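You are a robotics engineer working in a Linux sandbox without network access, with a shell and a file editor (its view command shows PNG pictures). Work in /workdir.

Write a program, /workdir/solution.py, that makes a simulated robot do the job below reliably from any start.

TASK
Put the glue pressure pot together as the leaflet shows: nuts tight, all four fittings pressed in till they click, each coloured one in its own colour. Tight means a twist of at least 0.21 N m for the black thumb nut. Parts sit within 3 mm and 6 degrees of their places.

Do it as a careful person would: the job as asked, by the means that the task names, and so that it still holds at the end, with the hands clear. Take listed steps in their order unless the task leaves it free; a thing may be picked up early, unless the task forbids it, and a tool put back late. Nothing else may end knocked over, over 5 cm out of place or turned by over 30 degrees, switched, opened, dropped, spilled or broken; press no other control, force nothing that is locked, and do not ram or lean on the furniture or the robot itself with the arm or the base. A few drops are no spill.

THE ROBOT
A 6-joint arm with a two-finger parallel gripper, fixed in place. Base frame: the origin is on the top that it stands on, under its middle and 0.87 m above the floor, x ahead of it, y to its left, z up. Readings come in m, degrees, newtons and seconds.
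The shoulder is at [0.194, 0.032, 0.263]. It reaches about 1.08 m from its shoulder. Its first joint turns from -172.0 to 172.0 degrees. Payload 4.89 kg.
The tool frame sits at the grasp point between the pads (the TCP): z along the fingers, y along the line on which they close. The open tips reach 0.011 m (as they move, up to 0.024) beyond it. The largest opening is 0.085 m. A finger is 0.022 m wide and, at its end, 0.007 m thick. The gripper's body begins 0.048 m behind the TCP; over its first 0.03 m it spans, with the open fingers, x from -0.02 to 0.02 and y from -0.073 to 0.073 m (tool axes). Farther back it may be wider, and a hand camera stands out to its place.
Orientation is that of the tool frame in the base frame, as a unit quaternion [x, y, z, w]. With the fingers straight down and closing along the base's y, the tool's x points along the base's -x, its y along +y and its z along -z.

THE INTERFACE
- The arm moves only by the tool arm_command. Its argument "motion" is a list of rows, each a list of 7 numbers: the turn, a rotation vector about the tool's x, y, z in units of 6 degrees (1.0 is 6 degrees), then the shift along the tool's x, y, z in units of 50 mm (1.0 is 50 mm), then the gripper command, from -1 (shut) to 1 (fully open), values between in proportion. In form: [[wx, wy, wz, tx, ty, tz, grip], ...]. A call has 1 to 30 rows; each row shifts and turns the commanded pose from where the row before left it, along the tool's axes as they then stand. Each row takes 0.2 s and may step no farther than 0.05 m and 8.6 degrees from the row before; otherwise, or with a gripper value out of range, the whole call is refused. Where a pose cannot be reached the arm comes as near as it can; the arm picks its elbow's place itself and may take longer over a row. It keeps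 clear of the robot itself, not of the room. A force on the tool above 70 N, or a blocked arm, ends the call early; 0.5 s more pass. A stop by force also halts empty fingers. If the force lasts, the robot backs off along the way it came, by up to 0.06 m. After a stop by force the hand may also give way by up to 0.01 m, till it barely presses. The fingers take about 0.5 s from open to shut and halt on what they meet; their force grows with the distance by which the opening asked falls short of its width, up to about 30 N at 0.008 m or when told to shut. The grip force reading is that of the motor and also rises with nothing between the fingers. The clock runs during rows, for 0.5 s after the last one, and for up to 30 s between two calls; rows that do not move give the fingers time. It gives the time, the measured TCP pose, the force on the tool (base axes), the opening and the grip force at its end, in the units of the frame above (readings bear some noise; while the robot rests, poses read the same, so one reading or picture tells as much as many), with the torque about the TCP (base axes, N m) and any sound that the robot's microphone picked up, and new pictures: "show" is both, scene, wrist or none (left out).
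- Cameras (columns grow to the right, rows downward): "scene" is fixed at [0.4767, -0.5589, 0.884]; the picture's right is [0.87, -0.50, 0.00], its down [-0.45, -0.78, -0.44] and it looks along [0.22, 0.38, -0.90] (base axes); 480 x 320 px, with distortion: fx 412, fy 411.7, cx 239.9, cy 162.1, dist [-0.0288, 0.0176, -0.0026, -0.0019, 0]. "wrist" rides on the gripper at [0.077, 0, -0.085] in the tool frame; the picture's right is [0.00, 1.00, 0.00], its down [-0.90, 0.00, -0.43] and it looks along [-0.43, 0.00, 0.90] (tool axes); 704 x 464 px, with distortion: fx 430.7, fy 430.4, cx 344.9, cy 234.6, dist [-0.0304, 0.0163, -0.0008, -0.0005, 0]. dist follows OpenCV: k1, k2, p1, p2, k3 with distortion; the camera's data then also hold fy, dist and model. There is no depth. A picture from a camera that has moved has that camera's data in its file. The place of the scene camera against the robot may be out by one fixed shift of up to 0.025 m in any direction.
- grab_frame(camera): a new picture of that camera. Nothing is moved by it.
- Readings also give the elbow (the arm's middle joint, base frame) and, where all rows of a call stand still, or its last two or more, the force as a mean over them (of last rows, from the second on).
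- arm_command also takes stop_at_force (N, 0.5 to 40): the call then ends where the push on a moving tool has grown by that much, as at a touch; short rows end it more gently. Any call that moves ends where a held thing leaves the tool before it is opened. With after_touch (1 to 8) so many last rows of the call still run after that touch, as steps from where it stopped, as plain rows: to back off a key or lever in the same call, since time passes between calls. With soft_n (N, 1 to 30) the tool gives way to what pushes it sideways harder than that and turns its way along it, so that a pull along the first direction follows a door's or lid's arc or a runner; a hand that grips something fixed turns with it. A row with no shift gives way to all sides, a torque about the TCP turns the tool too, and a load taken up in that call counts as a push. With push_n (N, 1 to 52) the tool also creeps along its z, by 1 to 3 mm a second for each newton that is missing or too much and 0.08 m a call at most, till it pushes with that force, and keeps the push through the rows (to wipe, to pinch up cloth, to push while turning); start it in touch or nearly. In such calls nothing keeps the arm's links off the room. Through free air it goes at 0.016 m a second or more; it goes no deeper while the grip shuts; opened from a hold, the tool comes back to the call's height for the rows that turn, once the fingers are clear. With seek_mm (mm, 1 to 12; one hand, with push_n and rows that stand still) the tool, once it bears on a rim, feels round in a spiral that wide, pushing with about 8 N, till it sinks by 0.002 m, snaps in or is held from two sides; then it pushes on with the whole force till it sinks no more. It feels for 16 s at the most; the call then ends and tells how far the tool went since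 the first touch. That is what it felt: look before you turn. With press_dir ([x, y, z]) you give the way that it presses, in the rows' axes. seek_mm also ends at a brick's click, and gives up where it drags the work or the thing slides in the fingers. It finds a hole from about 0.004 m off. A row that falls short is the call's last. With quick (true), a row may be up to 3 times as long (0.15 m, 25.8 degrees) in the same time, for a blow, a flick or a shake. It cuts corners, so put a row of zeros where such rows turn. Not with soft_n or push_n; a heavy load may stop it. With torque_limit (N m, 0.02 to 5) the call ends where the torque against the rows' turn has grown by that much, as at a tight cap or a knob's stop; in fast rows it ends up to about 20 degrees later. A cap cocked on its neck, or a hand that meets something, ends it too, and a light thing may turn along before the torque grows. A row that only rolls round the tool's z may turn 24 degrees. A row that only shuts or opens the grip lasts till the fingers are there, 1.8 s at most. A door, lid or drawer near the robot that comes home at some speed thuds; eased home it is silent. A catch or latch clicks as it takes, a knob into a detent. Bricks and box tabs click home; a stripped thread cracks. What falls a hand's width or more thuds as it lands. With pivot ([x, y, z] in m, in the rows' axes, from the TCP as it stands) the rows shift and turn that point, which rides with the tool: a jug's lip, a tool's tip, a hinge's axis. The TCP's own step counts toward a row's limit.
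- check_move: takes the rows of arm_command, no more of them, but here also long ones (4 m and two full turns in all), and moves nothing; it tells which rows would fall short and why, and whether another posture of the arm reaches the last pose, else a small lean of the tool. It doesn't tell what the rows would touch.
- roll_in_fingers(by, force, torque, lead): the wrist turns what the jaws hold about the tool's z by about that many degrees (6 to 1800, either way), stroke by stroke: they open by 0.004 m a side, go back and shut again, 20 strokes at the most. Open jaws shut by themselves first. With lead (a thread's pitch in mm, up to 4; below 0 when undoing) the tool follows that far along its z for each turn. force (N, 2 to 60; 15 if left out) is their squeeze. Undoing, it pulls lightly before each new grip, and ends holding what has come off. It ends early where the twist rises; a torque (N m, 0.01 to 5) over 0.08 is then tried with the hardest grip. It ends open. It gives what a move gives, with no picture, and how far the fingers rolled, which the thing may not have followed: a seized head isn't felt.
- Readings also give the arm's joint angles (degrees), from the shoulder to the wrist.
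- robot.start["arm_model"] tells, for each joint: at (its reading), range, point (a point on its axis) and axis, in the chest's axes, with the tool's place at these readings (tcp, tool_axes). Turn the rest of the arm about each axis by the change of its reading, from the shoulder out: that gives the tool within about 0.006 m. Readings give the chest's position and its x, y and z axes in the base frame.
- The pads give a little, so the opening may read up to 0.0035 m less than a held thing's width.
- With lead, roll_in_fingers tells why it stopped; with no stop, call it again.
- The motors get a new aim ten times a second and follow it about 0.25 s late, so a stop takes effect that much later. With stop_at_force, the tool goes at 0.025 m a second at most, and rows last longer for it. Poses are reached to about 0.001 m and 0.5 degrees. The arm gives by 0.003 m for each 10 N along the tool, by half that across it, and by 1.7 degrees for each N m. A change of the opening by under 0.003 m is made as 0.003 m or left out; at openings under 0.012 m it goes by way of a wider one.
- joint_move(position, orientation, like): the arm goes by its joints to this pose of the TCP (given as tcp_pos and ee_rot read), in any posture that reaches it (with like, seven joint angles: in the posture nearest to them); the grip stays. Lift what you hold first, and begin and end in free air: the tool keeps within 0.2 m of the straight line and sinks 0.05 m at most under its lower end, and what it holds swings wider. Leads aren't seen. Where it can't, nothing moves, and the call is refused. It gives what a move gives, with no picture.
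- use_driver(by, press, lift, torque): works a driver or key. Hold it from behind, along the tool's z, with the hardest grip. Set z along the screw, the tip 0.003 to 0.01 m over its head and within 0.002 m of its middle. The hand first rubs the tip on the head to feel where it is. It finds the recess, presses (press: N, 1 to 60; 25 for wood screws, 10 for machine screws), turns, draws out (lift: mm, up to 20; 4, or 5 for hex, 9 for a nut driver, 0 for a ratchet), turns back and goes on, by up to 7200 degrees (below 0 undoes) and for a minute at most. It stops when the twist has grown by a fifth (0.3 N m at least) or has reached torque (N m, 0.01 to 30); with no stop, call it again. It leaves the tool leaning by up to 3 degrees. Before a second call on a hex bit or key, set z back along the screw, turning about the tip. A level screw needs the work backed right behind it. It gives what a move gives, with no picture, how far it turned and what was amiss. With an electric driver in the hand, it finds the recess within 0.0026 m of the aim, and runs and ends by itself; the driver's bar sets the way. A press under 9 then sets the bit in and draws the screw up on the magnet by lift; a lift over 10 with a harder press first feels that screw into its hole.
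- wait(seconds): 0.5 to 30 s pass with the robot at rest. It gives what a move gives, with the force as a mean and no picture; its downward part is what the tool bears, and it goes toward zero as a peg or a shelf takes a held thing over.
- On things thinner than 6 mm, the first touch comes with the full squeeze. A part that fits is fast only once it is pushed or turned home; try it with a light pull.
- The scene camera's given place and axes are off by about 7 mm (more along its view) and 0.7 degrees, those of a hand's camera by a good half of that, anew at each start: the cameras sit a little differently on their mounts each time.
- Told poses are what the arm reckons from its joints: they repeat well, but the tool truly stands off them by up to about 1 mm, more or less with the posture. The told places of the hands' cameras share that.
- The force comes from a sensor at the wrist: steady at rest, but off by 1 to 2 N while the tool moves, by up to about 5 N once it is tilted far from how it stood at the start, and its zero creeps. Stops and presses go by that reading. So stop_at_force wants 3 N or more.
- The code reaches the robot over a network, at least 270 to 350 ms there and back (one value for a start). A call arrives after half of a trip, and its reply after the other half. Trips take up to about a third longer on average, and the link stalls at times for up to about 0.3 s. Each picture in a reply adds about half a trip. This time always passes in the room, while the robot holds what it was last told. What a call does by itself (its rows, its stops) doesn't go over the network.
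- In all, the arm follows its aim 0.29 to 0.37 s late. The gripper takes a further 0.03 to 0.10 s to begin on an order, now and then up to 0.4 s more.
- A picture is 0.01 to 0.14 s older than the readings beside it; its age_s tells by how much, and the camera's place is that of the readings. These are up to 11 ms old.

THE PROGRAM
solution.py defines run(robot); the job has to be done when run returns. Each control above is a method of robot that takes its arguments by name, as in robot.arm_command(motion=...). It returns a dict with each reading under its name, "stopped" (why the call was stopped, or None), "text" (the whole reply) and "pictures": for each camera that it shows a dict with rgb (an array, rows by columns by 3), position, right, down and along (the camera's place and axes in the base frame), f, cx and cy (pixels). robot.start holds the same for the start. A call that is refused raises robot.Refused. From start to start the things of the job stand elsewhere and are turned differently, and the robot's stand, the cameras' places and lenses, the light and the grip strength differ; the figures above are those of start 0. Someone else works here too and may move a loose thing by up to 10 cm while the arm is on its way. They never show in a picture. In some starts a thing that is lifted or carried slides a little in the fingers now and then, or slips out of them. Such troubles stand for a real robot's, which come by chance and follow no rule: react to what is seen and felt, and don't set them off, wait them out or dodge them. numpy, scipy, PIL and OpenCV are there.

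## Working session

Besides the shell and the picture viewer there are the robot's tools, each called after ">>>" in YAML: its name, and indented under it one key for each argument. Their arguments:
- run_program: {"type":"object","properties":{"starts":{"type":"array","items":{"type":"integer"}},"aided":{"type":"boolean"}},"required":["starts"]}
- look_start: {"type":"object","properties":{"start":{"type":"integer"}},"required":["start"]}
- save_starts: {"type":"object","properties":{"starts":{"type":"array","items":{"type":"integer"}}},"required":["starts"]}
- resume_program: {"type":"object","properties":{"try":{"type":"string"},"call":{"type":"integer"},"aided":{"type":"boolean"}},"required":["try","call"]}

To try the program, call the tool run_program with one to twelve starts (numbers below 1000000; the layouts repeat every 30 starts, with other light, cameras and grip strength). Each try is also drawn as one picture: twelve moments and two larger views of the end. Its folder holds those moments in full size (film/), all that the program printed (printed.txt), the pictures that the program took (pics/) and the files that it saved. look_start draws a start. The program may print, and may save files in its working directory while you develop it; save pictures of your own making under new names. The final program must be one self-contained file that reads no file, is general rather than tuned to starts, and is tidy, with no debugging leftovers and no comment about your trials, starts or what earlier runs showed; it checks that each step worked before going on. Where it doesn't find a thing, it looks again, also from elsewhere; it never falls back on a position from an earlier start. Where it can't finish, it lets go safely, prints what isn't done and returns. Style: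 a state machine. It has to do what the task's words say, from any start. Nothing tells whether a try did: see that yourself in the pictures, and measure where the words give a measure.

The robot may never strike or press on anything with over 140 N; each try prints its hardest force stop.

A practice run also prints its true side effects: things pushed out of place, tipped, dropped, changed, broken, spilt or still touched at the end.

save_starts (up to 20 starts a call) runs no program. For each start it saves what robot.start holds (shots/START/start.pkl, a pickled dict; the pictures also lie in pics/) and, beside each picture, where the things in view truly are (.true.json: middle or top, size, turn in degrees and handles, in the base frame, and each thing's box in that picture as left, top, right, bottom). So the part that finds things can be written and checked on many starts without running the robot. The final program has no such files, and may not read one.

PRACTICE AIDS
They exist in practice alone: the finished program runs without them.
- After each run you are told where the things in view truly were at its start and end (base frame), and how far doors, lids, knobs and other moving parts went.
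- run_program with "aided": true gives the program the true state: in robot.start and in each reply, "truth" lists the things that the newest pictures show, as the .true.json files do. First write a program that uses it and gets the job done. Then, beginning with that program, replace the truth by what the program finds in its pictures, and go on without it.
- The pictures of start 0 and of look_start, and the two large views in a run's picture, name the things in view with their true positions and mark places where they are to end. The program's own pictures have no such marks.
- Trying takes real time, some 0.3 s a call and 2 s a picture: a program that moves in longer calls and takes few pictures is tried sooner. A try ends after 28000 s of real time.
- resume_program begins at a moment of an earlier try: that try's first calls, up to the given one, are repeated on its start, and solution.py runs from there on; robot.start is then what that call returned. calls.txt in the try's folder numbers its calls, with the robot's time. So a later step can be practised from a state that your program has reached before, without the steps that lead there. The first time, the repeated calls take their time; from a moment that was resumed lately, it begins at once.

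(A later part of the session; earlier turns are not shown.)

```bash
cd /workdir && cat src/d_vision.py
```

```text
# ---------------------------------------------------------------- seeing

def ramp(value, low, high):
    return np.clip((value - low) / (high - low), 0, 1)


class View:
    """A picture without its distortion, with the camera's place and what the fingers cover."""

    def __init__(self, picture, mount=Pose(), tool=None, width=None):
        self.lens = np.array([[picture['f'], 0, picture['cx']], [0, picture['fy'], picture['cy']], [0, 0, 1]])
        self.rows, self.columns = picture['rgb'].shape[:2]
        maps = cv2.initUndistortRectifyMap(self.lens, np.array(picture['dist'], float), None, self.lens,
                                           (self.columns, self.rows), cv2.CV_32FC1)
        self.rgb = cv2.remap(picture['rgb'], *maps, cv2.INTER_CUBIC, borderMode=cv2.BORDER_REPLICATE)
        axes = np.array([picture[name] for name in ('right', 'down', 'along')]).T
        self.told = Pose(picture['position'], Rotation.from_matrix(axes).as_matrix())
        self.camera = self.told @ mount
        self.tool, self.width = tool, width

    @property
    def smooth(self):
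        return cv2.GaussianBlur(self.rgb.astype(np.float32), (0, 0), 0.7)

    @cached_property
    def shade(self):
        return np.sqrt(self.smooth + 8)

    @cached_property
    def edges(self):
        """For eight directions, how surely an edge runs across each pixel (0 to 1)."""
        dx, dy = (cv2.Sobel(self.shade, -1, *order, scale=1 / 8) for order in ((1, 0), (0, 1)))
        across = [np.linalg.norm(dx * math.cos(a) + dy * math.sin(a), axis=2) for a in np.arange(8) * math.pi / 8]
        sharp = [np.maximum(across[k] - across[k - 4] - 0.02, 0) for k in range(8)]
        return np.array([cv2.GaussianBlur(s / (s + 0.12), (0, 0), 0.8) for s in sharp], np.float16)

    @cached_property
    def tint(self):
        """The logarithms of red and of blue against green."""
        logs = np.log(self.smooth + 6)
        return logs[..., ::2] - logs[..., 1:2]

    @cached_property
    def colours(self):
        """How well each pixel fits each of the COLOURS (0 to 1)."""
        warm, cool, light = self.tint[..., 0], self.tint[..., 1], self.smooth.max(axis=2)
        light = light / np.percentile(light, 65)
        red, blue, yellow = ramp(warm + cool / 2, 0.2, 0.38), ramp(cool, 0.08, 0.2), ramp(-cool, 0.55, 0.75)
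        grey = ramp(np.hypot(warm - 0.05, cool + 0.06), 0.3, 0.17)
        return np.array([red, blue, yellow * (1 - red), ramp(-warm, 0.04, 0.14) * ramp(cool, -0.17, -0.08) * (1 - blue),
                         grey * ramp(light, 0.25, 0.45),
                         np.maximum(ramp(light, 0.48, 0.33), grey * ramp(light, 0.9, 0.68)) * (1 - red) * (1 - blue),
                         np.maximum(ramp(light, 0.9, 0.65), grey) * (1 - red) * (1 - blue)], np.float16)

    @cached_property
    def covered(self):
        """The depth from which on the fingers cover each pixel."""
        depth = np.full((self.rows, self.columns), np.inf, np.float32)
        if self.tool is not None:
            for box in finger_boxes(self.width):
                limits = np.reshape(box[:6], (3, 2)) + [-0.7, 0.7]
                corners = self.tool(np.stack(np.meshgrid(*limits), -1).reshape(-1, 3) * MM)
                mask = np.zeros(depth.shape, np.uint8)
                cv2.fillConvexPoly(mask, cv2.convexHull(self.project(corners)[0].round().astype(np.int32)), 1)
                v, u = np.nonzero(mask)
                rays = np.c_[u, v, np.ones(len(u))] @ (self.tool.rot.T @ self.camera.rot @ np.linalg.inv(self.lens)).T
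                near = ((limits.T[:, None] * MM - self.tool.inverse(self.camera.pos)) / (rays + 1e-9)).min(0).max(1)
                depth[v, u] = np.minimum(depth[v, u], near)
        return depth

    def project(self, points):
        local = (points - self.camera.pos) @ (self.camera.rot @ self.lens.T)
        depth = np.maximum(local[..., 2], 1e-3)
        return local[..., :2] / depth[..., None], depth

    def pixels(self, points):
        """The row and column of each point, and whether it shows in the picture."""
        uv, depth = self.project(points)
        u, v = np.moveaxis(uv + 0.5, -1, 0).astype(int)
        inside = (u > 3) & (u < self.columns - 4) & (v > 3) & (v < self.rows - 4)
        u, v = u * inside, v * inside
        return v, u, inside & (depth < self.covered[v, u])

    def normals(self, points, directions):
        along = unit(self.project(points + directions * 0.2 * MM)[0] - self.project(points)[0])
        return np.c_[along[:, 1], -along[:, 0]]

    def unhidden(self, points, others):
        free = np.ones(len(points), bool)
        for shape, pose in others:
            free &= ~shape.hides(pose.inverse(points), pose.inverse(self.camera.pos))
        return free

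    def outline(self, shape, pose, others=()):
        rows = shape.outline(pose.inverse(self.camera.pos))
        rows = rows[self.unhidden(pose(rows[:, :3]), others)]
        points = pose(rows[:, :3])
        return points, self.normals(points, rows[:, 3:] @ pose.rot.T)

    def exposed(self, shape, pose, others):
        """The share of a shape's outline in the picture that the others leave in sight."""
        points = self.outline(shape, pose)[0]
        return np.r_[self.unhidden(points[self.pixels(points)[2]], others), True].mean()

    def rate(self, shape, pose, shifts=np.zeros((1, 3)), others=(), most=400, coloured=True):
        """How well the picture shows the shape at a pose, moved by each of the shifts (0 to 1)."""
        points, normals = self.outline(shape, pose, others)
        skin = shape.surface(pose.inverse(self.camera.pos))
        skin = skin[self.unhidden(pose(skin[:, :3]), others)]
        slants = np.round(np.arctan2(normals[:, 1], normals[:, 0]) / math.pi * 8).astype(int) % 8
        score = np.ones(len(shifts))
        cues = (self.edges, slants, points), (self.colours, skin[:, 6].astype(int), pose(skin[:, :3]))
        for maps, layers, spots in cues[:1 + coloured]:
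            chosen = np.random.default_rng(0).permutation(len(spots))[:most]
            v, u, shows = self.pixels(spots[chosen] + shifts[:, None])
            score *= ((maps[layers[chosen], v, u] * shows).sum(1, dtype=np.float32)
                      / np.maximum(shows.sum(1), 0.6 * len(chosen) + 1))
        return score

    def halo(self, kind, pose, others):
        """How far the very tint of a part's patch carries on all round it (0 to 1)."""
        offsets = disc(1.75, 1.75 / 8)
        apart = np.linalg.norm(offsets, axis=1)
        points = offsets @ self.camera.rot.T * kind.size * MM + pose(np.array(kind.patch) * MM)
        v, u, shows = self.pixels(points)
        colour, tint = self.colours[COLOURS.index(kind.colour)][v, u].astype(float) * shows, self.tint[v, u]
        own = np.average(tint, axis=0, weights=colour * (apart < 1) + 1e-9)
        alike = colour * ramp(np.linalg.norm(tint - own, axis=1), 0.22, 0.12)
        ring = shows & (apart > 1.52)
        return (alike[ring] * self.unhidden(2 * points[ring] - self.camera.pos, others)).sum() / max(ring.sum(), 1)

    def credit(self, kind, pose, others=()):
        """The rating of a part at a pose, less where it hardly shows, does not stand out or its room is taken."""
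        taken = sum(shape.contains(at.inverse(pose(kind.shape.bulk))).mean() for shape, at in others)
        rating = self.rate(kind.shape, pose, others=others)[0] * ramp(self.exposed(kind.shape, pose, others), 0.05, 0.3)
        return rating * (1 - self.halo(kind, pose, others)) * ramp(taken, 0.28, 0.08)

    def match(self, shape, pose, window, others=()):
        """Outline points, how far off the picture's edge is at each (px), its weight, and px per m of movement."""
        points, normals = self.outline(shape, pose, others)
        shows = self.pixels(points)[2]
        points, normals = points[shows], normals[shows]
        if not len(points):
            return points, np.zeros(0), np.zeros(0), points
        uv, depth = self.project(points)
        steps = np.arange(-window - 1, window + 1.1, 0.5)
        line = (uv[:, None] + normals[:, None] * steps[:, None]).astype(np.float32)
        profile = cv2.remap(self.shade, line, None, cv2.INTER_CUBIC, borderMode=cv2.BORDER_REPLICATE)
        slope = np.linalg.norm(profile[:, 2:] - profile[:, :-2], axis=2)
        left, middle, right = slope[:, :-2], slope[:, 1:-1], slope[:, 2:]
        strength = middle ** 2 / (middle ** 2 + 0.2) * (middle >= left) * (middle > right)
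        best = np.arange(len(uv)), np.argmax(strength * np.exp(-0.7 * (steps[2:-2] / window) ** 2), axis=1)
        offset = (steps[2:-2][best[1]]
                  + 0.25 * ((left - right) / np.minimum(left - 2 * middle + right, -1e-6))[best].clip(-1, 1))
        gain = np.c_[normals, -(normals * uv).sum(1)] @ self.lens @ self.camera.rot.T / depth[:, None]
        return points, offset, strength[best], gain

    def support(self, shape, pose, others=()):
        """For each point of the outline that shows, how surely an edge lies on it (0 to 1)."""
        _, offset, weight, _ = self.match(shape, pose, 3, others)
        return np.r_[weight * np.exp(-(offset / 1.2) ** 2), 0]


def spots(view, kind, centre, reach, count):
    """Rays toward the likeliest patches of a part's colour that are within reach of a place."""
    depth = max(view.project(centre)[1], 0.6 * length(centre - view.camera.pos), 0.05)
    shrink = max(1.0, kind.size * MM * view.lens[0, 0] / depth / 3)
    colour = np.float32(view.colours[COLOURS.index(kind.colour)] * np.isinf(view.covered))
    colour = cv2.resize(colour, None, fx=1 / shrink, fy=1 / shrink, interpolation=cv2.INTER_AREA)
    stands_out = np.subtract(*(cv2.GaussianBlur(colour, (0, 0), blur, borderType=cv2.BORDER_CONSTANT)
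                               for blur in (2.2, 6)))
    v, u = np.nonzero((stands_out == cv2.dilate(stands_out, np.ones((5, 5)))) & (stands_out > 0.012))
    rays = unit(np.c_[(u + 0.5) * shrink, (v + 0.5) * shrink, np.ones(len(u))]
                @ np.linalg.inv(view.lens).T) @ view.camera.rot.T
    near = (np.linalg.norm(np.cross(rays, centre - view.camera.pos), axis=1) < reach) & (rays[:, 2] < -0.3)
    return rays[near][np.argsort(-stands_out[v, u][near])[:count]]


def ranked(entries):
    return sorted(entries, key=lambda entry: -entry[0])


def attitudes(kind, tilt):
    """Orientations to try for a part that rests with this tilt."""
    step = min(15, 0.35 / kind.shape.radius, kind.period / 4 or 1)
    yaws = range(0, 360, 15) if tilt % 180 else np.arange(0, kind.period or 1, step)
    return [about_z(yaw) @ turn([0, tilt * DEG, 0]) for yaw in yaws]


def settle(view, shape, pose, across, along, others=(), most=150, coloured=True):
    """The best-rated pose within a distance across the line of sight and another along it, with its rating."""
    sight = pose(shape.middle) - view.camera.pos
    pixel = length(sight) / view.lens[0, 0]
    deeper = length(sight) * 3 * pixel / shape.radius
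    depths = np.arange(-(along // deeper), along // deeper + 1) * deeper
    shifts = disc(across, max(1.5 * pixel, across / 16)) @ turn(align(UP, -unit(sight))).T
    shifts = (shifts + depths[:, None, None] * unit(sight)).reshape(-1, 3)
    scores = view.rate(shape, pose, shifts, others, most, coloured)
    return scores.max(), pose + shifts[scores.argmax()]


def find(view, kind, place, reach, spread=12 * MM, tilts=(0,), others=(), count=5):
    """(rating, pose) for parts of a kind that rest within reach of a place and about at its height, best first."""
    shape, patch, found = kind.shape, np.array(kind.patch) * MM, []
    doubt = patch[2] / 2 if max(tilts) else 0
    for ray in spots(view, kind, place + UP * (patch[2] - doubt), reach + kind.size * MM + doubt, count):
        def placed(rot):
            height = place[2] + ((patch - shape.hull) @ rot[2]).max()
            pose = Pose(view.camera.pos + ray * (height - view.camera.pos[2]) / ray[2] - rot @ patch, rot)
            return settle(view, shape, pose, 0.8 * kind.size * MM, spread, others, 80)

        trials = [trial for tilt in tilts for trial in ranked(map(placed, attitudes(kind, tilt)))[:1 + 3 // len(tilts)]]
        for _, pose in ranked(trials)[:6]:
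            pose = settle(view, shape, pose, kind.size * MM / 8, 10 * MM, others)[1]
            lean = 0.01 if pose.tilt % 180 < 1 else 6
            pose = fit([view], shape, pose, (3, 3, 1.5, lean, lean, 6), others)
            found.append((view.credit(kind, pose, others), pose))
    return ranked(found)


def comb(view, kind, place, reach, others):
    """The same for upright parts on something of their own colour, where no patch gives them away."""
    poses = [settle(view, kind.shape, Pose(place + offset), 12 * MM, 0, others)[1] for offset in disc(reach, 15 * MM)]
    return ranked((view.credit(kind, pose, others), pose) for pose in poses)[:2]


def distinct(kind, found):
    """Of these (rating, pose), the best one at each place, best first."""
    kept = []
    for rating, pose in ranked(found):
        if all(length((pose(kind.shape.middle) - other(kind.shape.middle))[:2]) > 1.5 * kind.shape.radius
               for _, other in kept):
            kept.append((rating, pose))
    return kept


def triangulate(views, kind, pose, others=()):
    """(rating, pose) for a part that one of the views has shown, going by all views that it lies in."""
    shape = kind.shape
    views = [view for view in views if view.pixels(pose(shape.hull))[2].mean() > 0.7
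             and view.unhidden(pose(shape.hull), others).mean() > 0.5]
    if not views:
        return 0.0, pose
    sight = unit(pose(shape.middle) - max(views, key=lambda view: view.rate(shape, pose)[0]).camera.pos)
    shifts = (disc(2 * MM, MM)[:, None] + np.arange(-16, 16.1, 1)[:, None] * sight * MM).reshape(-1, 3)
    pose += shifts[sum(view.rate(shape, pose, shifts, others, 150) for view in views).argmax()]
    lean = 0.01 if min(pose.tilt, 180 - pose.tilt) < 1 else 6
    pose = fit(views, shape, pose, (3, 3, 3, lean, lean, 6), others, windows=(3, 2, 2, 1.5, 1.5))
    return np.mean([view.credit(kind, pose, others) for view in views]), pose


def rock(views, kind, best, others):
    """Tip a (rating, pose) this way and that, and keep what fits the views clearly better."""
    for angle in (14, 14, 7, 7):
        tipped = [best[1].turned(heading(way) * angle * DEG, best[1](kind.shape.middle)) for way in range(0, 360, 45)]
        rating, pose = ranked(triangulate(views, kind, pose, others) for pose in tipped)[0]
        best = (rating, pose) if rating > 1.1 * best[0] else best
    return best


def identify(views, lead, stray, others):
    """(rating, pose) for the part at or near a lead. Of poses that fit alike, that with more edges wins."""
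    def evidence(entry):
        return entry[0] * math.sqrt(sum(view.pixels(view.outline(kind.shape, entry[1], others)[0])[2].sum()
                                        for view in views))

    kind = lead.kind
    tilts = kind.tilts if stray else (0,)
    poses = [pose for view in views for _, pose in
             find(view, kind, lead.foot, 0.03, tilts=tilts, others=others, count=3)[:2 + len(tilts) // 3]]
    best = max((triangulate(views, kind, pose, others) for pose in poses + [lead.pose]), key=evidence)
    if not (stray and best[0]):
        return best
    best = rock(views, kind, best, others)
    flipped = best[1].turned(heading(bearing_of(best[1].axis) + 90) * math.pi, best[1](kind.shape.middle))
    return max(best, triangulate(views, kind, flipped, others), key=evidence) if 180 in kind.rests else best


def needle_yaw(view, pose):
    """The yaw of an upright gauge, told by its red needle."""
    lines = list(itertools.product(range(360), np.arange(-1.5, 1.6, 0.25)))
    points = np.array([np.c_[4:13, [aside] * 9, [43] * 9] @ about_z(angle).T for angle, aside in lines]) * MM
    redness = cv2.remap(view.tint, view.project(pose.pos + points)[0].astype(np.float32), None,
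                        cv2.INTER_LINEAR)[..., 0]
    return lines[redness.mean(axis=1).argmax()][0] - NEEDLE


def twist(view, shape, pose, others=()):
    """The small spin about its own axis with which a part's outline fits best, in degrees."""
    return max(range(-25, 26), key=lambda spin: view.rate(shape, pose.spun(spin), others=others, coloured=False)[0])


def in_hand(view, kind, expected):
    """How well a held part shows, and its pose; it may have slid, tipped or spun between the pads."""
    found = [slid(view, kind, expected)]
    if kind is LID:
        spin = wrap(found[0][1].yaw + twist(view, kind.shape, found[0][1]) - expected.yaw)
        found.append(slid(view, kind, expected.spun(spin)))
    return max(found, key=lambda entry: entry[0])


def slid(view, kind, expected):
    """The same, for a part that has spun but little."""
    shape, tool, trials = kind.shape, view.tool, []
    pads = tool(UP * (tip(view.width) - 6 * MM))
    slides = np.stack(np.meshgrid(np.arange(-14, 14.1, 0.5), 0, np.arange(-4, 16, 0.5)), -1).reshape(-1, 3)
    droops = np.arange(-6, 10, 1.5) * np.sign(tool.inverse(expected.pos)[1]) if kind is GASKET else [0]
    spins = np.arange(-2, 3) * kind.period / 5 if 0 < kind.period < 100 else [0]
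    for angle in np.arange(-18, 19, 2 if shape.radius > 0.03 else 3):
        poses = [expected.turned(tool.rot @ [droop * DEG, angle * DEG, 0], pads).spun(spin)
                 for droop in droops for spin in spins]
        scores = np.array([view.rate(shape, pose, slides @ tool.rot.T * MM, most=120, coloured=False)
                           for pose in poses])
        scores *= 1 - 0.008 * np.linalg.norm(slides, axis=1)
        which, slide = np.unravel_index(scores.argmax(), scores.shape)
        trials.append(poses[which] + tool.rot @ slides[slide] * MM)
    rated = []
    for pose in trials + [expected]:
        slack = (1.5, 0.5, 1.5, 3 if kind is GASKET else 1, 2, 3)
        pose = fit([view], shape, pose, slack, axes=tool.rot, expected=expected, windows=(5, 4, 3, 2, 2))
        support = view.support(shape, pose)
        moved = length(pose(shape.middle) - expected(shape.middle)) / MM + length(align(pose.axis, expected.axis)) / DEG
        rated.append(((support - 0.25).sum() * (1 - 0.06 * math.log(1 + moved / 2)), support.mean(), pose))
    return max(rated, key=lambda entry: entry[0])[1:]


def equations(views, shape, pose, centre, window, others):
    """Weighted edge offsets, and how they change with the part's pose and with the camera's mount."""
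    rows = []
    for view in views:
        points, offset, weight, gain = view.match(shape, pose, window, others)
        weight = np.sqrt(weight / (1 + (offset / (0.35 * window)) ** 2) ** 2)
        mount = -np.c_[gain @ view.camera.rot, np.cross(points - view.camera.pos, gain) @ view.camera.rot]
        rows.append(np.c_[offset, gain, np.cross(points - centre, gain), mount] * weight[:, None])
    rows = np.concatenate(rows)
    return rows[:, 0], rows[:, 1:7], rows[:, 7:]


def fit(views, shape, pose, slack, others=(), axes=np.eye(3), expected=None, windows=(4, 3, 2, 2, 1.5, 1.5)):
    """The pose that lays the outline on the pictures' edges; slack is its usual error (mm, degrees) along the axes."""
    scale = np.kron(np.eye(2), axes) * (np.array(slack) * np.repeat([MM, DEG], 3))
    expected = expected or pose
    for window in windows:
        centre = pose(shape.middle)
        moved = np.linalg.solve(scale, np.r_[centre - expected(shape.middle), align(expected.axis, pose.axis)])
        pull = 4 / (1 + (moved / 3) ** 2)
        offset, change, _ = equations(views, shape, pose, centre, window, others)
        change = change @ scale
        step = scale @ np.linalg.solve(change.T @ change + np.diag(pull), change.T @ offset - pull * moved)
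        pose = pose.turned(step[3:], centre) + step[:3]
    return pose


def calibrate(views, shape, pose, mount, windows):
    """The camera's true place on the hand, and the pose of a level part that all the views show."""
    for window in windows:
        for view in views:
            view.camera = view.told @ mount
        offset, change, remount = equations(views, shape, pose, pose.pos, window, ())
        step = np.linalg.lstsq(np.c_[change[:, [0, 1, 2, 5]], remount], offset, rcond=None)[0]
        pose = pose.turned(UP * step[3], pose.pos) + step[:3]
        mount = mount @ Pose(step[4:7], turn(step[7:]))
    return mount, pose
```

```bash
cd /workdir && cat src/e_arm.py src/f_bench.py
```

```text
# ---------------------------------------------------------------- moving

class Setback(Exception):
    """Something did not go as planned; the step has to be taken up again."""


class Kinematics:
    """Tells which poses the arm reaches, and with which joint angles (radians)."""
    MARGIN = np.array([3, 3, 10, 5, 3, 8]) * DEG

    def __init__(self, start):
        model = start['arm_model']
        self.used = np.any(model['axis'], axis=1)
        self.zero, self.limits = np.radians(model['at'])[self.used], np.radians(model['range'])[self.used]
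        self.points = np.array(model['point'])[self.used] + start['chest position']
        self.axes = unit(np.array(model['axis'], float)[self.used])
        self.tool = Pose(np.add(model['tcp'], start['chest position']),
                         Rotation.from_matrix(np.transpose(model['tool_axes'])).as_matrix())

    def bearing(self, place):
        return bearing_of(place - self.points[0])

    def forward(self, joints):
        link, points, axes = Pose(), [], []
        for point, axis, angle in zip(self.points, self.axes, joints - self.zero):
            points.append(link(point))
            axes.append(link.rot @ axis)
            link = link @ Pose().turned(axis * angle, point)
        return link @ self.tool, np.array(points), np.array(axes)

    def spine(self, joints):
        """Points along the middle of the forearm and the wrist."""
        _, points, axes = self.forward(joints)
        bend = points[4] + axes[4] * (axes[4] @ (points[5] - points[4]))
        chain = [*points[2:5], bend, points[5]]
        return np.concatenate([np.linspace(a, b, 7) for a, b in zip(chain, chain[1:])])

    def solve(self, goal):
        """The joint angles for a pose, with the elbow up, or None if it is out of reach."""
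        swing = (self.bearing(goal.pos) - self.bearing(self.tool.pos)) * DEG
        roll = swing - (split(goal.rot)[0] - split(self.tool.rot)[0]) * DEG
        joints = np.r_[self.zero[0] + swing, np.array([40, 95, 140]) * DEG, self.zero[4], self.zero[5] + roll]
        for _ in range(20):
            tool, points, axes = self.forward(joints)
            error = np.r_[goal.pos - tool.pos, 0.3 * cv2.Rodrigues(goal.rot @ tool.rot.T)[0].ravel()]
            if length(error) < 0.3 * MM:
                joints[5] = wrap(joints[5], 2 * math.pi)
                inside = (joints > self.limits[:, 0] + self.MARGIN) & (joints < self.limits[:, 1] - self.MARGIN)
                return joints if inside.all() else None
            change = np.r_[np.cross(axes, tool.pos - points).T, 0.3 * axes.T]
            step = np.linalg.solve(change.T @ change + 1e-5 * np.eye(6), change.T @ error)
            joints += step * min(1.0, 0.4 / np.abs(step).max())
            joints[2] = max(joints[2], self.limits[2, 0])
        return None


def between(start, goal, pace=0.04):
    """The poses of a straight move, one to a row."""
    swing = turn_of(goal.rot @ start.rot.T)
    count = max(1, math.ceil(length(goal.pos - start.pos) / pace), math.ceil(length(swing) / (7.6 * DEG)))
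    return [Pose(start.pos + (goal.pos - start.pos) * share, turn(swing * share) @ start.rot)
            for share in np.arange(1, count + 1) / count]


class Arm:
    def __init__(self, robot):
        self.robot, self.kinematics, self.mount = robot, Kinematics(robot.start), Pose()
        self.opening, self.holding, self.clicked = WIDEST, 0.0, False
        self.read(robot.start)

    def read(self, reply):
        """Take in a reply, and notice if what the fingers held is gone."""
        self.reply, self.width = reply, reply['gripper_width']
        self.tool = Pose(reply['tcp_pos'], Rotation.from_quat(reply['ee_rot']).as_matrix())
        self.joints = np.radians(reply['joint angles'])[self.kinematics.used]
        self.clicked |= any(line.startswith('heard') and ('snap' in line or 'click' in line)
                            for line in reply['text'].splitlines())
        if self.holding and (self.width < self.holding / 2 or 'left the tool' in (reply['stopped'] or '')):
            self.holding = 0.0
            raise Setback('the part slipped out of the fingers')
        return reply

    def follow(self, poses, show='none', **options):
        """Pass through poses, one to a row. Tells whether something stopped the arm."""
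        while poses:
            poses = between(self.tool, poses[0]) + poses[1:]
            chain, poses = [self.tool] + poses[:30], poses[30:]
            steps = [a.inverse @ b for a, b in zip(chain, chain[1:])]
            rows = [np.r_[turn_of(step.rot) / DEG / 6, step.pos / 0.05, 2 * self.opening / WIDEST - 1].tolist()
                    for step in steps]
            self.read(self.robot.arm_command(motion=rows, show='none' if poses else show, **options))
            if self.reply['stopped'] or length(self.tool.pos - chain[-1].pos) > 25 * MM:
                return bool(self.reply['stopped'])
        return False

    def arrive(self, poses, look):
        """Pass through poses and make sure of the last; gives the camera's view from there if asked."""
        for way in (poses, poses[-1:]):
            stopped = self.follow(way + way[-1:] * (3 if look else 1), 'wrist' if look else 'none')
            short = length(self.tool.pos - way[-1].pos)
            if stopped or short > 25 * MM:
                break
            if short < 5 * MM:
                return View(self.reply['pictures']['wrist'], self.mount, self.tool, self.width) if look else None
        raise Setback('the arm did not get where it was going')

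    def glide(self, goal, look=False):
        return self.arrive(between(self.tool, goal, 0.02), look)

    def travel(self, goal, points, tubes, look=False):
        """Go up, across and down to a pose, as low as the points on the tool can pass over the tubes."""
        (yaw, lean), (goal_yaw, goal_lean) = split(self.tool.rot), split(goal.rot)
        joints = self.kinematics.solve(goal)
        if joints is None:
            raise Setback('a pose is out of reach')
        unwound = ((joints - self.joints) @ [1, 0, 0, 0, 0, -1]) / DEG
        swing = unwound + wrap(goal_yaw - yaw - unwound)
        count = math.ceil(max(length(goal.pos - self.tool.pos) / 0.03,
                              math.hypot(swing, length(goal_lean - lean) / DEG) / 7, 1))
        way = [Pose(self.tool.pos + (goal.pos - self.tool.pos) * share,
                    turn(lean + (goal_lean - lean) * share) @ hand(yaw + swing * share))
               for share in np.linspace(0, 1, count + 1)]
        levels = np.array([pose.pos[2] + headroom(pose(points), tubes) for pose in way])
        levels = np.minimum(np.maximum.accumulate(levels), np.maximum.accumulate(levels[::-1])[::-1])
        way = [pose + UP * (level - pose.pos[2]) for pose, level in zip(way, levels)]
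        across = [pose for a, b in zip(way, way[1:]) for pose in between(a, b)]
        return self.arrive(between(self.tool, way[0], 0.025) + way[:1] + across
                           + way[-1:] + between(way[-1], goal, 0.025), look)

    def feel(self, goal, force, pace=3 * MM):
        """Move up or down to a pose until the push grows by this force. Tells whether it did."""
        start = goal + UP * (self.tool.pos[2] - goal.pos[2])
        return self.follow([start] + between(start, goal, pace), stop_at_force=force)

    def grip(self, opening):
        self.opening = opening
        self.follow([self.tool] * 2)

    def let_go(self, opening):
        self.holding = 0.0
        self.grip(opening)

    def seek(self, spiral):
        """Feel round, so many mm wide, for the hole or the stud that the held part has just missed."""
        self.follow([self.tool] * 3, push_n=8, seek_mm=spiral, press_dir=(-UP @ self.tool.rot).tolist())

    def screw(self, degrees, pose):
        """Turn a held nut down about its own axis in one stroke, under a light push."""
        local = self.tool.inverse @ pose
        rows = [[*(-local.axis * 8 / 6).tolist(), 0, 0, 0, -1]] * round(degrees / 8)
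        self.read(self.robot.arm_command(motion=rows, show='none', pivot=local.pos.tolist(), push_n=5,
                                         press_dir=(-local.axis).tolist(), soft_n=2, torque_limit=0.15))

    def roll(self, degrees, torque):
        """Run a nut down stroke by stroke. Gives the degrees rolled, and whether the twist reached the torque."""
        reply = self.read(self.robot.roll_in_fingers(by=degrees, force=20, torque=torque, lead=THREAD))
        self.opening = self.width
        return abs(reply['fingers rolled']), 'torque asked for' in (reply['stopped'] or '')


# ---------------------------------------------------------------- what stands on the bench

@dataclass(eq=False)
class Part:
    kind: Kind
    pose: Pose

    @property
    def middle(self):
        return self.pose(self.kind.shape.middle)

    @property
    def foot(self):
        """The point under its middle, on what it rests on."""
        return np.r_[self.middle[:2], self.pose(self.kind.shape.hull)[:, 2].min()]

    @property
    def top(self):
        return self.pose(self.kind.shape.hull)[:, 2].max()


def towers(shape, pose, skirt):
    """Upright tubes that enclose a shape, and reach down below its pieces by the skirt."""
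    if pose.tilt > 10:
        middle, hull = pose(shape.middle), pose(shape.hull)
        return [[*middle[:2], 0, np.linalg.norm((hull - middle)[:, :2], axis=1).max(), -9, hull[:, 2].max()]]
    tops = pose(shape.table[:, [0, 1, 5]])
    return np.c_[tops[:, :2], shape.table[:, 2:4], pose.pos[2] + shape.table[:, 4] - skirt, tops[:, 2]]


class Bench:
    def __init__(self, floor):
        self.floor = floor                  # the level of the boards
        self.pot = None
        self.fitted = []                    # parts, posed in the pot's frame
        self.loose = []
        self.homes = []                     # the loose parts as they first stood
        self.leaflet = np.zeros((0, 6))

    @property
    def assembly(self):
        return ([Part(POT, self.pot)] + [Part(part.kind, self.pot @ part.pose) for part in self.fitted]
                if self.pot else [])

    @property
    def base(self):
        """The part that tells best where the pot is: the lid once it is on, else the pot itself."""
        return next((part for part in self.assembly if part.kind is LID), Part(POT, self.pot))

    def move_base(self, pose):
        self.pot = (pose @ self.base.pose.inverse @ self.pot).level

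    def things(self, but=None):
        """(shape, pose) of all that is known, but for one part."""
        return ([(part.kind.shape, part.pose) for part in self.assembly + self.loose if part is not but]
                + [(home.kind.holder, home.pose) for home in self.homes if home.kind.holder])

    def around(self, place, reach=0.12, but=None):
        return [(shape, pose) for shape, pose in self.things(but)
                if length((pose.pos - place)[:2]) < reach + shape.radius]

    def tubes(self, floor=None, but=None, skirt=9.0):
        """All that the hand has to keep clear of, coming from above."""
        ground = [[0, 0, 0, 9, -9, self.floor if floor is None else floor]]
        return np.concatenate([ground, self.leaflet, *(towers(*thing, skirt) for thing in self.things(but))])

    def way_out(self, points):
        """The level shift that takes points out from under the lugs of the pot."""
        local = points - self.pot.pos if self.pot else np.zeros((0, 3))
        radial = np.hypot(local[:, 0], local[:, 1])
        under = local[(local[:, 2] < 95 * MM) & (radial > 52 * MM) & (radial < 92 * MM)] * [1, 1, 0]
        if not len(under):
            return np.zeros(3)
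        way = unit(under.mean(0))
        return way * (95 * MM - (under @ way).min())

    def ledges(self, views, part):
        """Tubes on the wood round a part that lies lower than the boards, for that may be the edge of one."""
        cells = np.r_[part.middle[:2], self.floor] + disc(0.056, 4 * MM)
        seen, wooden = np.zeros(len(cells), bool), np.full(len(cells), part.foot[2] < self.floor - 4 * MM)
        for view in views:
            v, u, shows = view.pixels(cells)
            shows &= view.unhidden(cells, self.around(part.middle))
            seen, wooden = seen | shows, wooden & ((view.tint[v, u, 0] > 0) | ~shows)
        return np.reshape([[x, y, 0, 2.5 * MM, -9, z] for x, y, z in cells[seen & wooden]], (-1, 6))

    def note(self, kind, pose):
        """Enter a loose part, in place of any of its kind that was known there."""
        part = Part(kind, pose)
        self.loose = [other for other in self.loose if other.kind is not kind
                      or length(other.middle - part.middle) > 1.5 * kind.shape.radius] + [part]
        return part

    def take_stock(self, views, kind, count):
        """Enter the parts of a kind that the views agree on best."""
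        self.loose = [part for part in self.loose if part.kind is not kind]
        place, others = np.r_[self.pot.pos[:2], self.floor], self.things()
        leads = [pose for view in views
                 for rating, pose in distinct(kind, find(view, kind, place, 0.6, count=count + 3))
                 if rating > 0.6 * kind.sure
                 and all(length((pose.pos - at.pos)[:2]) > shape.radius for shape, at in others)]
        agreed = distinct(kind, [triangulate(views, kind, pose, others) for pose in leads])
        return len([self.note(kind, pose) for rating, pose in agreed[:count] if rating > 0.6 * kind.sure])

    def map_leaflet(self, views, paper):
        """Fence off the largest patch of the bench that has the tint of paper in every view of it."""
        line = np.arange(-0.7, 0.7, 0.02)
        cells = self.pot.pos + np.stack(np.meshgrid(line, line, [0.0]), -1)[:, :, 0]
        seen, pale = np.zeros(cells.shape[:2], bool), np.ones(cells.shape[:2], bool)
        for view in views:
            v, u, shows = view.pixels(cells)
            share = cv2.blur((np.linalg.norm(view.tint - paper, axis=2) < 0.13).astype(np.float32), (15, 15))
            seen, pale = seen | shows, pale & ((share[v, u] > 0.3) | ~shows)
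        count, labels, sizes, _ = cv2.connectedComponentsWithStats((seen & pale).astype(np.uint8), connectivity=4)
        if count > 1 and sizes[1:, 4].max() > 80:
            patch = (labels == 1 + sizes[1:, 4].argmax()).astype(np.uint8)
            depth = cv2.distanceTransform(cv2.morphologyEx(patch, cv2.MORPH_CLOSE, np.ones((3, 3))),
                                          cv2.DIST_L2, 3) * 0.02
            self.leaflet = np.array([[*cell[:2], 0, 0.015, -9, cell[2] + min(LEAFLET_HEIGHT, 3 * inside)]
                                     for cell, inside in zip(cells[depth > 0], depth[depth > 0])])


# ---------------------------------------------------------------- choosing how to hold a part

STEEPEST = 62
HOVER = 12 * MM
LINK_RADIUS = 55 * MM


@dataclass(frozen=True)
class Berth:
    """A place to bring a part to. Lengths are in mm."""
    pose: Pose
    entry: float = 0    # how far above it the part has to be in line
    drop: float = 0     # from how far above it the part may be let go
    tilt: float = 0     # by how many degrees its top leans toward the pose's yaw
    final: bool = False


def cramp(gap):
    """What a narrow gap costs, as against degrees of lean."""
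    return math.inf if gap < 1.0 * MM else max(0.0, 6 - gap / MM) ** 2


def hover(tool, points, part):
    """The pose from which the hand comes straight down over a part."""
    return tool + UP * (part.top + HOVER - tool(points)[:, 2].min())


def grasps(part):
    """(cost, tool pose) for the ways to hold a part between the pads, with the finger tips off what it rests on."""
    kind, pose, lowest = part.kind, part.pose, part.foot[2] + 1.5 * MM
    if 20 < pose.tilt < 160:
        pitch = 90 if abs(pose.tilt - 90) < 6 and kind is not RISER else 180
        yaws = bearing_of(pose.axis) + np.arange(0, 360, pitch)
        rolls = [pose.axis * angle * DEG for angle in range(-60, 61, 12)]
    else:
        pitch = kind.period if 0 < kind.period < 100 else 15
        yaws, rolls = pose.yaw + np.arange(pitch / 2, 360, pitch), [align(UP * np.sign(pose.axis[2]), pose.axis)]
    for yaw, lean, roll in itertools.product(yaws, range(-60, 49, 4), rolls):
        rot, rolled = turn(roll) @ hand(yaw, lean), abs(roll @ pose.axis) > DEG
        span = kind.span(Pose(rot=rot.T @ pose.rot))
        endwise, end = span == kind.shape.height, tip(span)
        if endwise and rolled or abs(rot[2, 1]) > 0.5 or slant(rot) > STEEPEST:
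            continue
        place = part.middle if endwise else pose(UP * kind.hold * MM)
        corners = [[x, y, end] for x in (-11 * MM, 11 * MM) for y in (-span / 2 - 14 * MM, span / 2 + 14 * MM)]
        upward = unit(UP - rot[:, 1] * rot[2, 1])
        for side, (shift, spare) in itertools.product({kind.aside, -kind.aside}, ((0, 0), (5, 0), (-5, 0), (0, 6))):
            tool = Pose(place + rot @ [shift * MM, side * MM, kind.reach * MM - end], rot)
            sunk = lowest + spare * MM - tool(corners)[:, 2].min()
            if sunk > 0 and lean and not shift:
                tool += rot[:, 0] * np.clip(sunk / rot[2, 0], -7 * MM, 7 * MM)
                sunk -= 7 * MM * abs(rot[2, 0])
            tool += upward * max(sunk, 0) / upward[2]
            if not (shift or spare or rolled) or tool.inverse(place)[2] < end - 1.5 * MM:
                yield slant(rot) + 15 * endwise + 2 * (abs(shift) + spare) + 30 * abs(rot[2, 1]), tool


def placings(kind, grip, berth):
    """(cost, pose) for the ways to turn a part, held as grip tells, at a berth."""
    rot = hand(0) @ grip.rot
    yaw = bearing_of(rot[:, 2])
    rot = turn(align(rot[:, 2], about_z(yaw) @ turn([0, berth.tilt * DEG, 0]) @ UP)) @ rot
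    yaw = yaw if berth.tilt else Pose(rot=rot).yaw
    for spin in range(0, 360, 360 if kind is LID else 15):
        turned = about_z(berth.pose.yaw + spin - yaw) @ rot
        askew = berth.final and spin % (360 if kind is GAUGE else kind.period or 15) > 0
        yield (4 * (berth.tilt - kind.rests[1]) + 0.4 * abs(wrap(spin)) if berth.tilt else 40 * askew,
               Pose(berth.pose.pos - Part(kind, Pose(rot=turned)).foot, turned))


class Planner:
    def __init__(self, bench, kinematics):
        self.bench, self.kinematics = bench, kinematics

    def posture(self, tool):
        """The joint angles for a pose, or None if the arm does not get there or would touch something."""
        within = length((tool(UP * -0.2) - self.kinematics.points[0])[:2]) < 1.0
        joints = self.kinematics.solve(tool) if within else None
        stand = [*self.kinematics.points[0, :2], 0, 0.175, -9, 0.11]
        padded = np.r_[self.bench.tubes(), [stand]] * [1, 1, 0, 1, 1, 1] + [0, 0, 0, LINK_RADIUS, 0, LINK_RADIUS]
        return joints if joints is not None and clearance(self.kinematics.spine(joints), padded) > 0 else None

    def placing(self, kind, grip, berths, tool, but=None, steady=0.02):
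        """(cost, berth, pose of the part) for the best way to bring it to one of the berths, or None."""
        options, best = [], (math.inf,)
        for berth in berths:
            for cost, pose in placings(kind, grip, berth):
                goal = pose @ grip.inverse
                lean = slant(goal.rot)
                if lean > (12 if berth.final and kind is NUT else STEEPEST):
                    break
                cost += lean + steady * length(turn_of(goal.rot @ tool.rot.T)) / DEG + 30 * length(goal.pos - tool.pos)
                options.append((cost, berth, pose, goal))
        tubes = self.bench.tubes(but=but) if options else None
        for cost, berth, pose, goal in sorted(options, key=lambda option: option[0]):
            if cost >= best[0]:
                break
            points = goal(hand_points(kind.loosened(grip)))
            cost += cramp(clearance(points + UP * berth.drop * MM, tubes))
            if cost < best[0] and not berth.final:
                cost += 2 * max(0, tubes[0, 5] - points[:, 2].min()) / MM
                cost += cramp(clearance((pose + UP * (berth.entry + 6 * bool(berth.entry)) * MM)(kind.shape.hull),
                                        tubes[1:]))
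            joints = self.posture(goal) if cost < best[0] else None
            if joints is not None and not (berth.final and kind is NUT
                                           and joints[5] > self.kinematics.limits[5, 1] - 255 * DEG):
                best = cost, berth, pose
        return best if best[0] < math.inf else None

    def grasp(self, part, berths, shunned, ledges):
        """The best tool pose to take a part with so that it can be brought to one of the berths, or None."""
        kind, bench, best, onward = part.kind, self.bench, (math.inf, None), {}
        outward, ground = self.kinematics.bearing(part.middle), part.foot[2] - 6 * MM
        towering, overhanging = bench.tubes(ground, part), bench.tubes(ground, part, part.top - ground + HOVER)
        options = [(cost + 0.04 * abs(wrap(split(tool.rot)[0] - outward))
                    + 60 * sum(abs(tool.rot[:, 1] @ line) > 0.9 for line in shunned), tool)
                   for cost, tool in grasps(part)]
        for cost, tool in sorted(options, key=lambda option: option[0]):
            if cost >= best[0]:
                break
            grip = tool.inverse @ part.pose
            points = hand_points(kind.spread(grip))
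            cost += cramp(clearance(tool(points), overhanging))
            if cost < best[0]:
                above = hover(tool, points, part)(points)
                cost += cramp(min(clearance(grip.inverse(points), kind.shape.table),
                                  clearance(above + bench.way_out(above), towering)))
            if cost < best[0] and len(ledges):
                cost += min(30, cramp(clearance(tool(points), ledges) + 3 * MM))
            if cost < best[0] and self.posture(tool) is not None:
                alike = tuple(np.r_[grip.rot.ravel(), 100 * grip.pos].round(1) if berths[0].final
                              else grip.axis.round(1))
                if alike not in onward:
                    onward[alike] = self.placing(kind, grip, berths, tool, part)
                if onward[alike] and cost + onward[alike][0] / 2 < best[0]:
                    best = cost + onward[alike][0] / 2, tool
        return best[1]

    def viewpoint(self, target, yaw, distance, lean, points):
        """A free pose from which the camera sees the target, as near as can be to the one asked for."""
        outward, tubes = self.kinematics.bearing(target), self.bench.tubes() * [1, 1, 0, 1, 1, 1]
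        for farther, outward_lean, swing in itertools.product((1, 1.25, 1.6), (0, 10, 20, 30, 40, -10),
                                                              (0, 20, -20, 40, -40)):
            rot = turn(heading(outward - 90) * outward_lean * DEG) @ hand(outward + yaw + swing, lean)
            tool = Pose(target - rot @ (SIGHT * distance * farther + CAMERA), rot)
            free = clearance(tool(points), tubes) > 15 * MM and not self.bench.way_out(tool(points)).any()
            if free and self.posture(tool) is not None:
                return tool
        raise Setback('there is no free place to look from')
```

```bash
cd /workdir && sed -n 1,300p src/g_job.py
```

```text
# ---------------------------------------------------------------- the job

@dataclass(frozen=True)
class Step:
    """A part and its seat on the pot. Lengths are in mm, the level from the pot's foot."""
    kind: Kind
    level: float
    entry: float
    out: float = 0
    at: float = 0
    drop: float = 0

    @property
    def pose(self):
        return Pose((heading(self.at) * self.out + UP * self.level) * MM)


STEPS = (Step(STRAINER, 14, 6), Step(GASKET, 105, 5, drop=6), Step(LID, 113, 24),
         *(Step(WASHER, 121, 16, STUD_CIRCLE, at) for at in STUDS),
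         *(Step(NUT, 136.3, 1, STUD_CIRCLE, at) for at in STUDS),
         Step(RISER, 71.5, 71),
         *(Step(kind, 114.5, 12, PORT_CIRCLE, PORTS[colour])
           for kind, colour in ((REGULATOR, 'blue'), (GAUGE, 'dark'), (VALVE, 'red'))))
FITTINGS = (RISER, REGULATOR, GAUGE, VALVE)
NUT_DOWN = 128.5 * MM
SNUG, TIGHT = 0.08, 0.4
SURE_ON_POT = 0.45
PATIENCE = 10

State = Enum('State', 'SURVEY ORIENT CALIBRATE TAKE_STOCK NEXT_STEP LOCATE SEARCH APPROACH GRASP CARRY AIM SEAT '
                      'THREAD PRESS RELEASE CHECK PRESS_TOP TIGHTEN BACK_OFF FIND_POT GIVE_UP FINISH')


class Job:
    """The state machine. Each state is a method that gives the next one, or raises a Setback."""

    def __init__(self, robot):
        self.robot, self.arm = robot, Arm(robot)
        self.bench = Bench(self.arm.tool.pos[2] - 0.05)
        self.planner = Planner(self.bench, self.arm.kinematics)
        self.steps, self.tightened, self.setbacks = list(STEPS), False, 0
        self.fallback = State.SURVEY    # where to go on after a setback
        self.views = []                 # of the whole bench
        self.part = None                # that is being worked on
        self.shunned = []               # lines along which the fingers have been tried on it
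        self.leads = None               # where it might be, once it is lost
        self.ledges = None              # edges of boards beside it
        self.stage = 0                  # which of its berths it is bound for
        self.grip = None                # its pose in the tool frame
        self.origin = None              # the tool's pose when it was taken
        self.tried = False              # whether there has been a setback since then
        self.berth = self.goal = self.view = None

    def run(self):
        state = State.SURVEY
        while state:
            try:
                state = getattr(self, state.name.lower())()
            except (Setback, self.robot.Refused, ValueError, cv2.error) as trouble:
                print(f'{state.name}: {trouble}')
                self.setbacks += 1
                state = (State.BACK_OFF if self.setbacks <= PATIENCE
                         else State.GIVE_UP if self.setbacks <= 2 * PATIENCE else self.report())

    # ---- helpers

    @property
    def step(self):
        return self.steps[0]

    @property
    def held(self):
        return self.arm.tool @ self.grip

    @property
    def load(self):
        """Points all over the hand, as it is and as it will be, and what it holds."""
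        if self.arm.holding:
            return np.r_[hand_points(self.part.kind.loosened(self.grip)), self.grip(self.part.kind.shape.hull)]
        return np.concatenate([hand_points(width) for width in {round(self.arm.opening, 3), round(self.arm.width, 3)}])

    def go(self, tool, look=False):
        """Travel to a pose; where that lies under the lugs of the pot, come in from the side."""
        self.duck_out()
        aside = self.bench.way_out(tool(self.load))
        view = self.arm.travel(tool + aside, self.load, self.bench.tubes(), look and not aside.any())
        return self.arm.glide(tool, look) if aside.any() else view

    def duck_out(self):
        aside = self.bench.way_out(self.arm.tool(self.load))
        if aside.any():
            low = self.arm.tool(self.load)[:, 2].min()
            raised = self.arm.tool + UP * max(0, self.bench.floor + HOVER - low)
            self.arm.arrive(between(self.arm.tool, raised, 0.01) + between(raised, raised + aside, 0.01), False)

    def rise(self):
        self.duck_out()
        self.arm.glide(self.arm.tool + UP * headroom(self.arm.tool(self.load), self.bench.tubes()))

    def look(self, target, yaw, distance, lean=0):
        return self.go(self.planner.viewpoint(target, yaw, distance, lean, self.load), look=True)

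    def looks(self, wishes):
        """The views wished for, as far as there is a place to take them from."""
        for wish in wishes:
            try:
                tool = self.planner.viewpoint(*wish, self.load)
            except Setback:
                continue
            yield self.go(tool, look=True)

    def sweep(self, centre, offset=0):
        """Wide views of a place, and then of all round it."""
        self.arm.opening = WIDEST
        outward = self.arm.kinematics.bearing(centre)
        targets = [centre] + [centre + 0.26 * heading(outward + offset + 60 * k) for k in range(6)]
        return self.looks([(target, 0, 0.42, -15) for target in targets])

    def track(self, view, in_the_way=()):
        """Follow the pot, which gives way when it is worked on. A mere glimpse of it tells only of large shifts."""
        base = self.bench.base
        shape = base.kind.shape
        others = [thing for thing in self.bench.around(base.middle, 0.08) if thing[0] is not shape] + list(in_the_way)
        poses = [fit([view], shape, pose, (3, 3, 1, 0.01, 0.01, 3), others)
                 for pose in (base.pose, settle(view, shape, base.pose, 8 * MM, 0, others, coloured=False)[1])]
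        support, pose = ranked((view.support(shape, pose, others).mean(), pose) for pose in poses)[0]
        if support < 0.3:
            raise Setback('the pot is not where it was')
        if view.exposed(shape, pose, others) > 0.3 or length(pose.pos - base.pose.pos) > 4 * MM:
            self.bench.move_base(pose)

    def berths(self):
        """Where the part may go, in turn: to its seat, to stand on a free spot, or to lie on a roomy one."""
        kind, homes = self.step.kind, self.bench.homes
        entry, drop = (kind.holder.height / MM, 3) if kind.holder else (0, 10)
        roomy = [home.pose.pos for home in homes if home.kind in (LID, GASKET) or home.kind is kind is STRAINER]
        return ([Berth(self.bench.pot @ self.step.pose, self.step.entry, self.step.drop, final=True)],
                [Berth(home.pose, entry, drop) for home in homes if home.kind.holder is kind.holder],
                [Berth(Pose(spot, about_z(self.arm.kinematics.bearing(spot) + 180)), 0, 10, tilt)
                 for spot in roomy if max(kind.rests) > 80 for tilt in range(kind.rests[1], 181, 8)])

    def choose_berth(self):
        """Settle where the held part goes and how it is turned there, as it now lies in the fingers."""
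        for self.stage, berths in list(enumerate(self.berths()))[self.stage:]:
            placing = self.planner.placing(self.part.kind, self.grip, berths, self.goal or self.arm.tool,
                                           steady=0.3 if self.goal else 0.02)
            if placing:
                self.berth, self.goal = placing[1], placing[2] @ self.grip.inverse
                return
        raise Setback(f'there is no place to bring the {self.part.kind.name} to')

    def hunt(self, place):
        """Parts of the kind wanted that are not accounted for: round a place, at the foot of the pot, all over."""
        kind, bench, tried = self.step.kind, self.bench, []
        top = bench.pot(UP * (121 if bench.base.kind is LID else self.step.level + 3) * MM)
        outward = self.arm.kinematics.bearing(top)
        foot = self.looks([(bench.pot.pos + 0.09 * heading(outward + angle), angle + 180, 0.27, 5)
                           for angle in range(0, 360, 60)])
        for number, view in enumerate(itertools.chain(self.sweep(place), foot, self.sweep(bench.pot.pos, 30))):
            others, (tilts, count) = bench.things(), (kind.rests, 8) if number < 7 else (kind.tilts, 12)
            below = find(view, kind, np.r_[place[:2], bench.floor - 3 * MM], 0.6, 12 * MM, tilts, others, count)
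            above = (comb(view, kind, top, 0.07, others) if kind is WASHER
                     else find(view, kind, top, 0.08, tilts=tilts, others=others))
            for rating, pose in distinct(kind, below + [(rating * kind.sure / SURE_ON_POT, pose)
                                                        for rating, pose in above]):
                lead = Part(kind, pose)
                known = any(other.kind is kind and length((other.middle - lead.middle)[:2]) < 20 * MM
                            for other in bench.loose + tried)
                if rating > 0.75 * kind.sure and not known:
                    tried.append(lead)
                    yield lead

    def lose(self, place):
        """Begin a search for the part, which was last known to be at this place."""
        self.bench.loose = [part for part in self.bench.loose if part is not self.part]
        self.leads, self.part, self.shunned = self.hunt(np.r_[place[:2], self.bench.floor]), None, []
        return State.SEARCH

    def in_seat(self, pose):
        """Whether a part at this pose sits where the present step wants it."""
        miss = (self.bench.pot @ self.step.pose).inverse @ pose
        centred = (length(miss.pos[:2]) < 15 * MM and abs(miss.yaw) < 11 if self.step.kind is LID
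                   else length(miss.pos[:2]) < 2.5 * MM)
        return centred and abs(miss.pos[2]) < 2.5 * MM and miss.tilt < 3

    def enter(self, pose):
        """Count the part as one with the pot."""
        self.part, self.fallback = Part(self.step.kind, self.bench.pot.inverse @ pose.level), State.CHECK
        self.bench.fitted.append(self.part)

    def tick_off(self, pose):
        """Take the part as seen in its seat. The lid, being over the studs, tells where the pot has given way to."""
        if self.step.kind is LID:
            self.bench.pot = (pose @ self.step.pose.inverse).level
        self.part.pose = self.bench.pot.inverse @ pose.level
        if self.step.kind in FITTINGS and not self.arm.clicked:
            return State.PRESS_TOP
        self.steps.pop(0)
        return State.NEXT_STEP

    def report(self):
        missing = [f'fit the {step.kind.name}' for step in self.steps] + ['tighten the nuts'] * (not self.tightened)
        print('Not done: ' + ', '.join(missing) + '.' if missing else 'The pressure pot is put together.')

    # ---- getting to know the bench

    def survey(self):
        """Find the pot where the scene camera looks, and take pictures all round it from high up."""
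        scene = self.robot.start['pictures']['scene']
        hint = scene['position'] - np.array(scene['along']) * (scene['position'][2] + 0.05) / scene['along'][2]
        for view in self.sweep(hint):
            found = find(view, POT, hint, 0.35, spread=0.15, count=3)
            if found and found[0][0] > POT.sure:
                self.bench.pot = found[0][1]
                self.bench.floor = self.bench.pot.pos[2] + LEAFLET_HEIGHT + 0.02
                self.views = list(self.sweep(self.bench.pot.pos))
                return State.ORIENT
        raise Setback('the pot is nowhere to be seen')

    def orient(self):
        """Tell the pot's front by its label, and the leaflet by the same tint of paper."""
        label = np.array([heading(LABEL + angle) * 54.6 + UP * z
                          for angle in range(-30, 31, 5) for z in (40, 45, 50)]) * MM
        watcher = self.robot.start['pictures']['scene']['position']
        for pot in sorted((self.bench.pot.spun(angle) for angle in (0, 120, 240)),
                          key=lambda pot: length(pot(label[19]) - watcher)):
            view = self.look(pot(UP * 0.07), pot.yaw + LABEL + 180 - self.arm.kinematics.bearing(pot.pos), 0.44, 5)
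            pot = fit([view], POT.shape, settle(view, POT.shape, pot, 0.03, 0.03)[1], (5, 5, 10, 1, 1, 5))
            v, u, _ = view.pixels(pot(label))
            if view.rate(POT.shape, pot)[0] > POT.sure and view.colours[COLOURS.index('teal')][v, u].mean() < 0.4:
                self.bench.pot = pot.level
                self.bench.floor = pot.pos[2] + 15 * MM
                self.views.append(view)
                self.bench.map_leaflet(self.views, np.median(view.tint[v, u], axis=0))
                return State.CALIBRATE
        raise Setback('the label of the pot is nowhere to be seen')

    def calibrate(self):
        """Learn how the camera truly sits on the hand, from views all round the lid."""
        def sight(view, place, reach):
            return max(find(view, LID, place, reach, spread=0.03, count=3),
                       default=(0, None), key=lambda entry: entry[0])

        rating, lid = max((sight(view, self.bench.pot.pos, 0.6) for view in self.views), key=lambda entry: entry[0])
        if rating < LID.sure:
            raise Setback('the lid is nowhere to be seen')
        views, poses = [], []
        for yaw, distance, lean in ((-130, 0.2, 0), (-50, 0.24, 10), (-10, 0.19, -20), (40, 0.2, 0), (130, 0.2, -10)):
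            views.append(self.look(lid(LID.shape.middle), yaw, distance, lean))
            rating, pose = sight(views[-1], lid.pos, 0.15)
            if rating < LID.sure:
                raise Setback('the lid is not where it was')
            poses.append(fit(views[-1:], LID.shape, pose, (5, 5, 10, 0.01, 0.01, 5)))
        change = np.r_[np.concatenate([np.c_[np.eye(3), -view.told.rot] for view in views]), 0.05 * np.eye(6)[3:]]
        rough = np.linalg.lstsq(change, np.r_[np.concatenate([pose.pos for pose in poses]), 0, 0, 0], rcond=None)[0]
        mount, lid = calibrate(views, LID.shape, Pose(rough[:3], poses[2].rot), Pose(rough[3:]),
                               (5, 4, 3, 3, 2, 2, 1.5, 1.5, 1.5))
        if min(view.support(LID.shape, lid).mean() for view in views) < 0.4:
            raise Setback('the views of the lid do not agree')
        self.arm.mount, self.bench.floor = mount, lid.pos[2]
        for view in self.views:
            view.camera = view.told @ mount
        self.fallback = State.TAKE_STOCK
        return State.TAKE_STOCK

    def take_stock(self):
        """Measure the pot, and list the loose parts. If any is missing, look round once more."""
        bench = self.bench
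        views = [self.look(bench.pot(UP * 0.1), yaw, 0.24, -10) for yaw in (50, -50)]
        pot = settle(views[0], POT.shape, bench.pot, 0.03, 0.03)[1]
        rating, pot = triangulate(views, POT, pot)
        if rating < POT.sure:
            raise Setback('the pot does not show clearly')
        bench.pot, wanted = pot, Counter(step.kind for step in STEPS)
        missing = [kind for kind in wanted if bench.take_stock(self.views, kind, wanted[kind]) < wanted[kind]]
        if missing:
            self.views += self.sweep(pot.pos, 30)
            for kind in missing:
                bench.take_stock(self.views, kind, wanted[kind])
        for part in bench.loose:
            if not part.kind.holder:
                part.pose.pos[2] = bench.floor
        bench.homes, self.views = list(bench.loose), []
        return State.NEXT_STEP

    # ---- fitting a part

    def next_step(self):
        """Go on with the leaflet's next step."""
        self.setbacks, self.shunned, self.leads, self.part, self.arm.clicked = 0, [], None, None, False
        if not self.steps:
            return State.FINISH
        if self.step.kind in FITTINGS and not self.tightened:
            self.fallback = State.TIGHTEN
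            return State.TIGHTEN
        self.fallback = State.LOCATE
        known = [part for part in self.bench.loose if part.kind is self.step.kind]
        self.part = min(known, key=lambda part: length(part.middle - self.bench.pot.pos), default=None)
        return State.LOCATE
```

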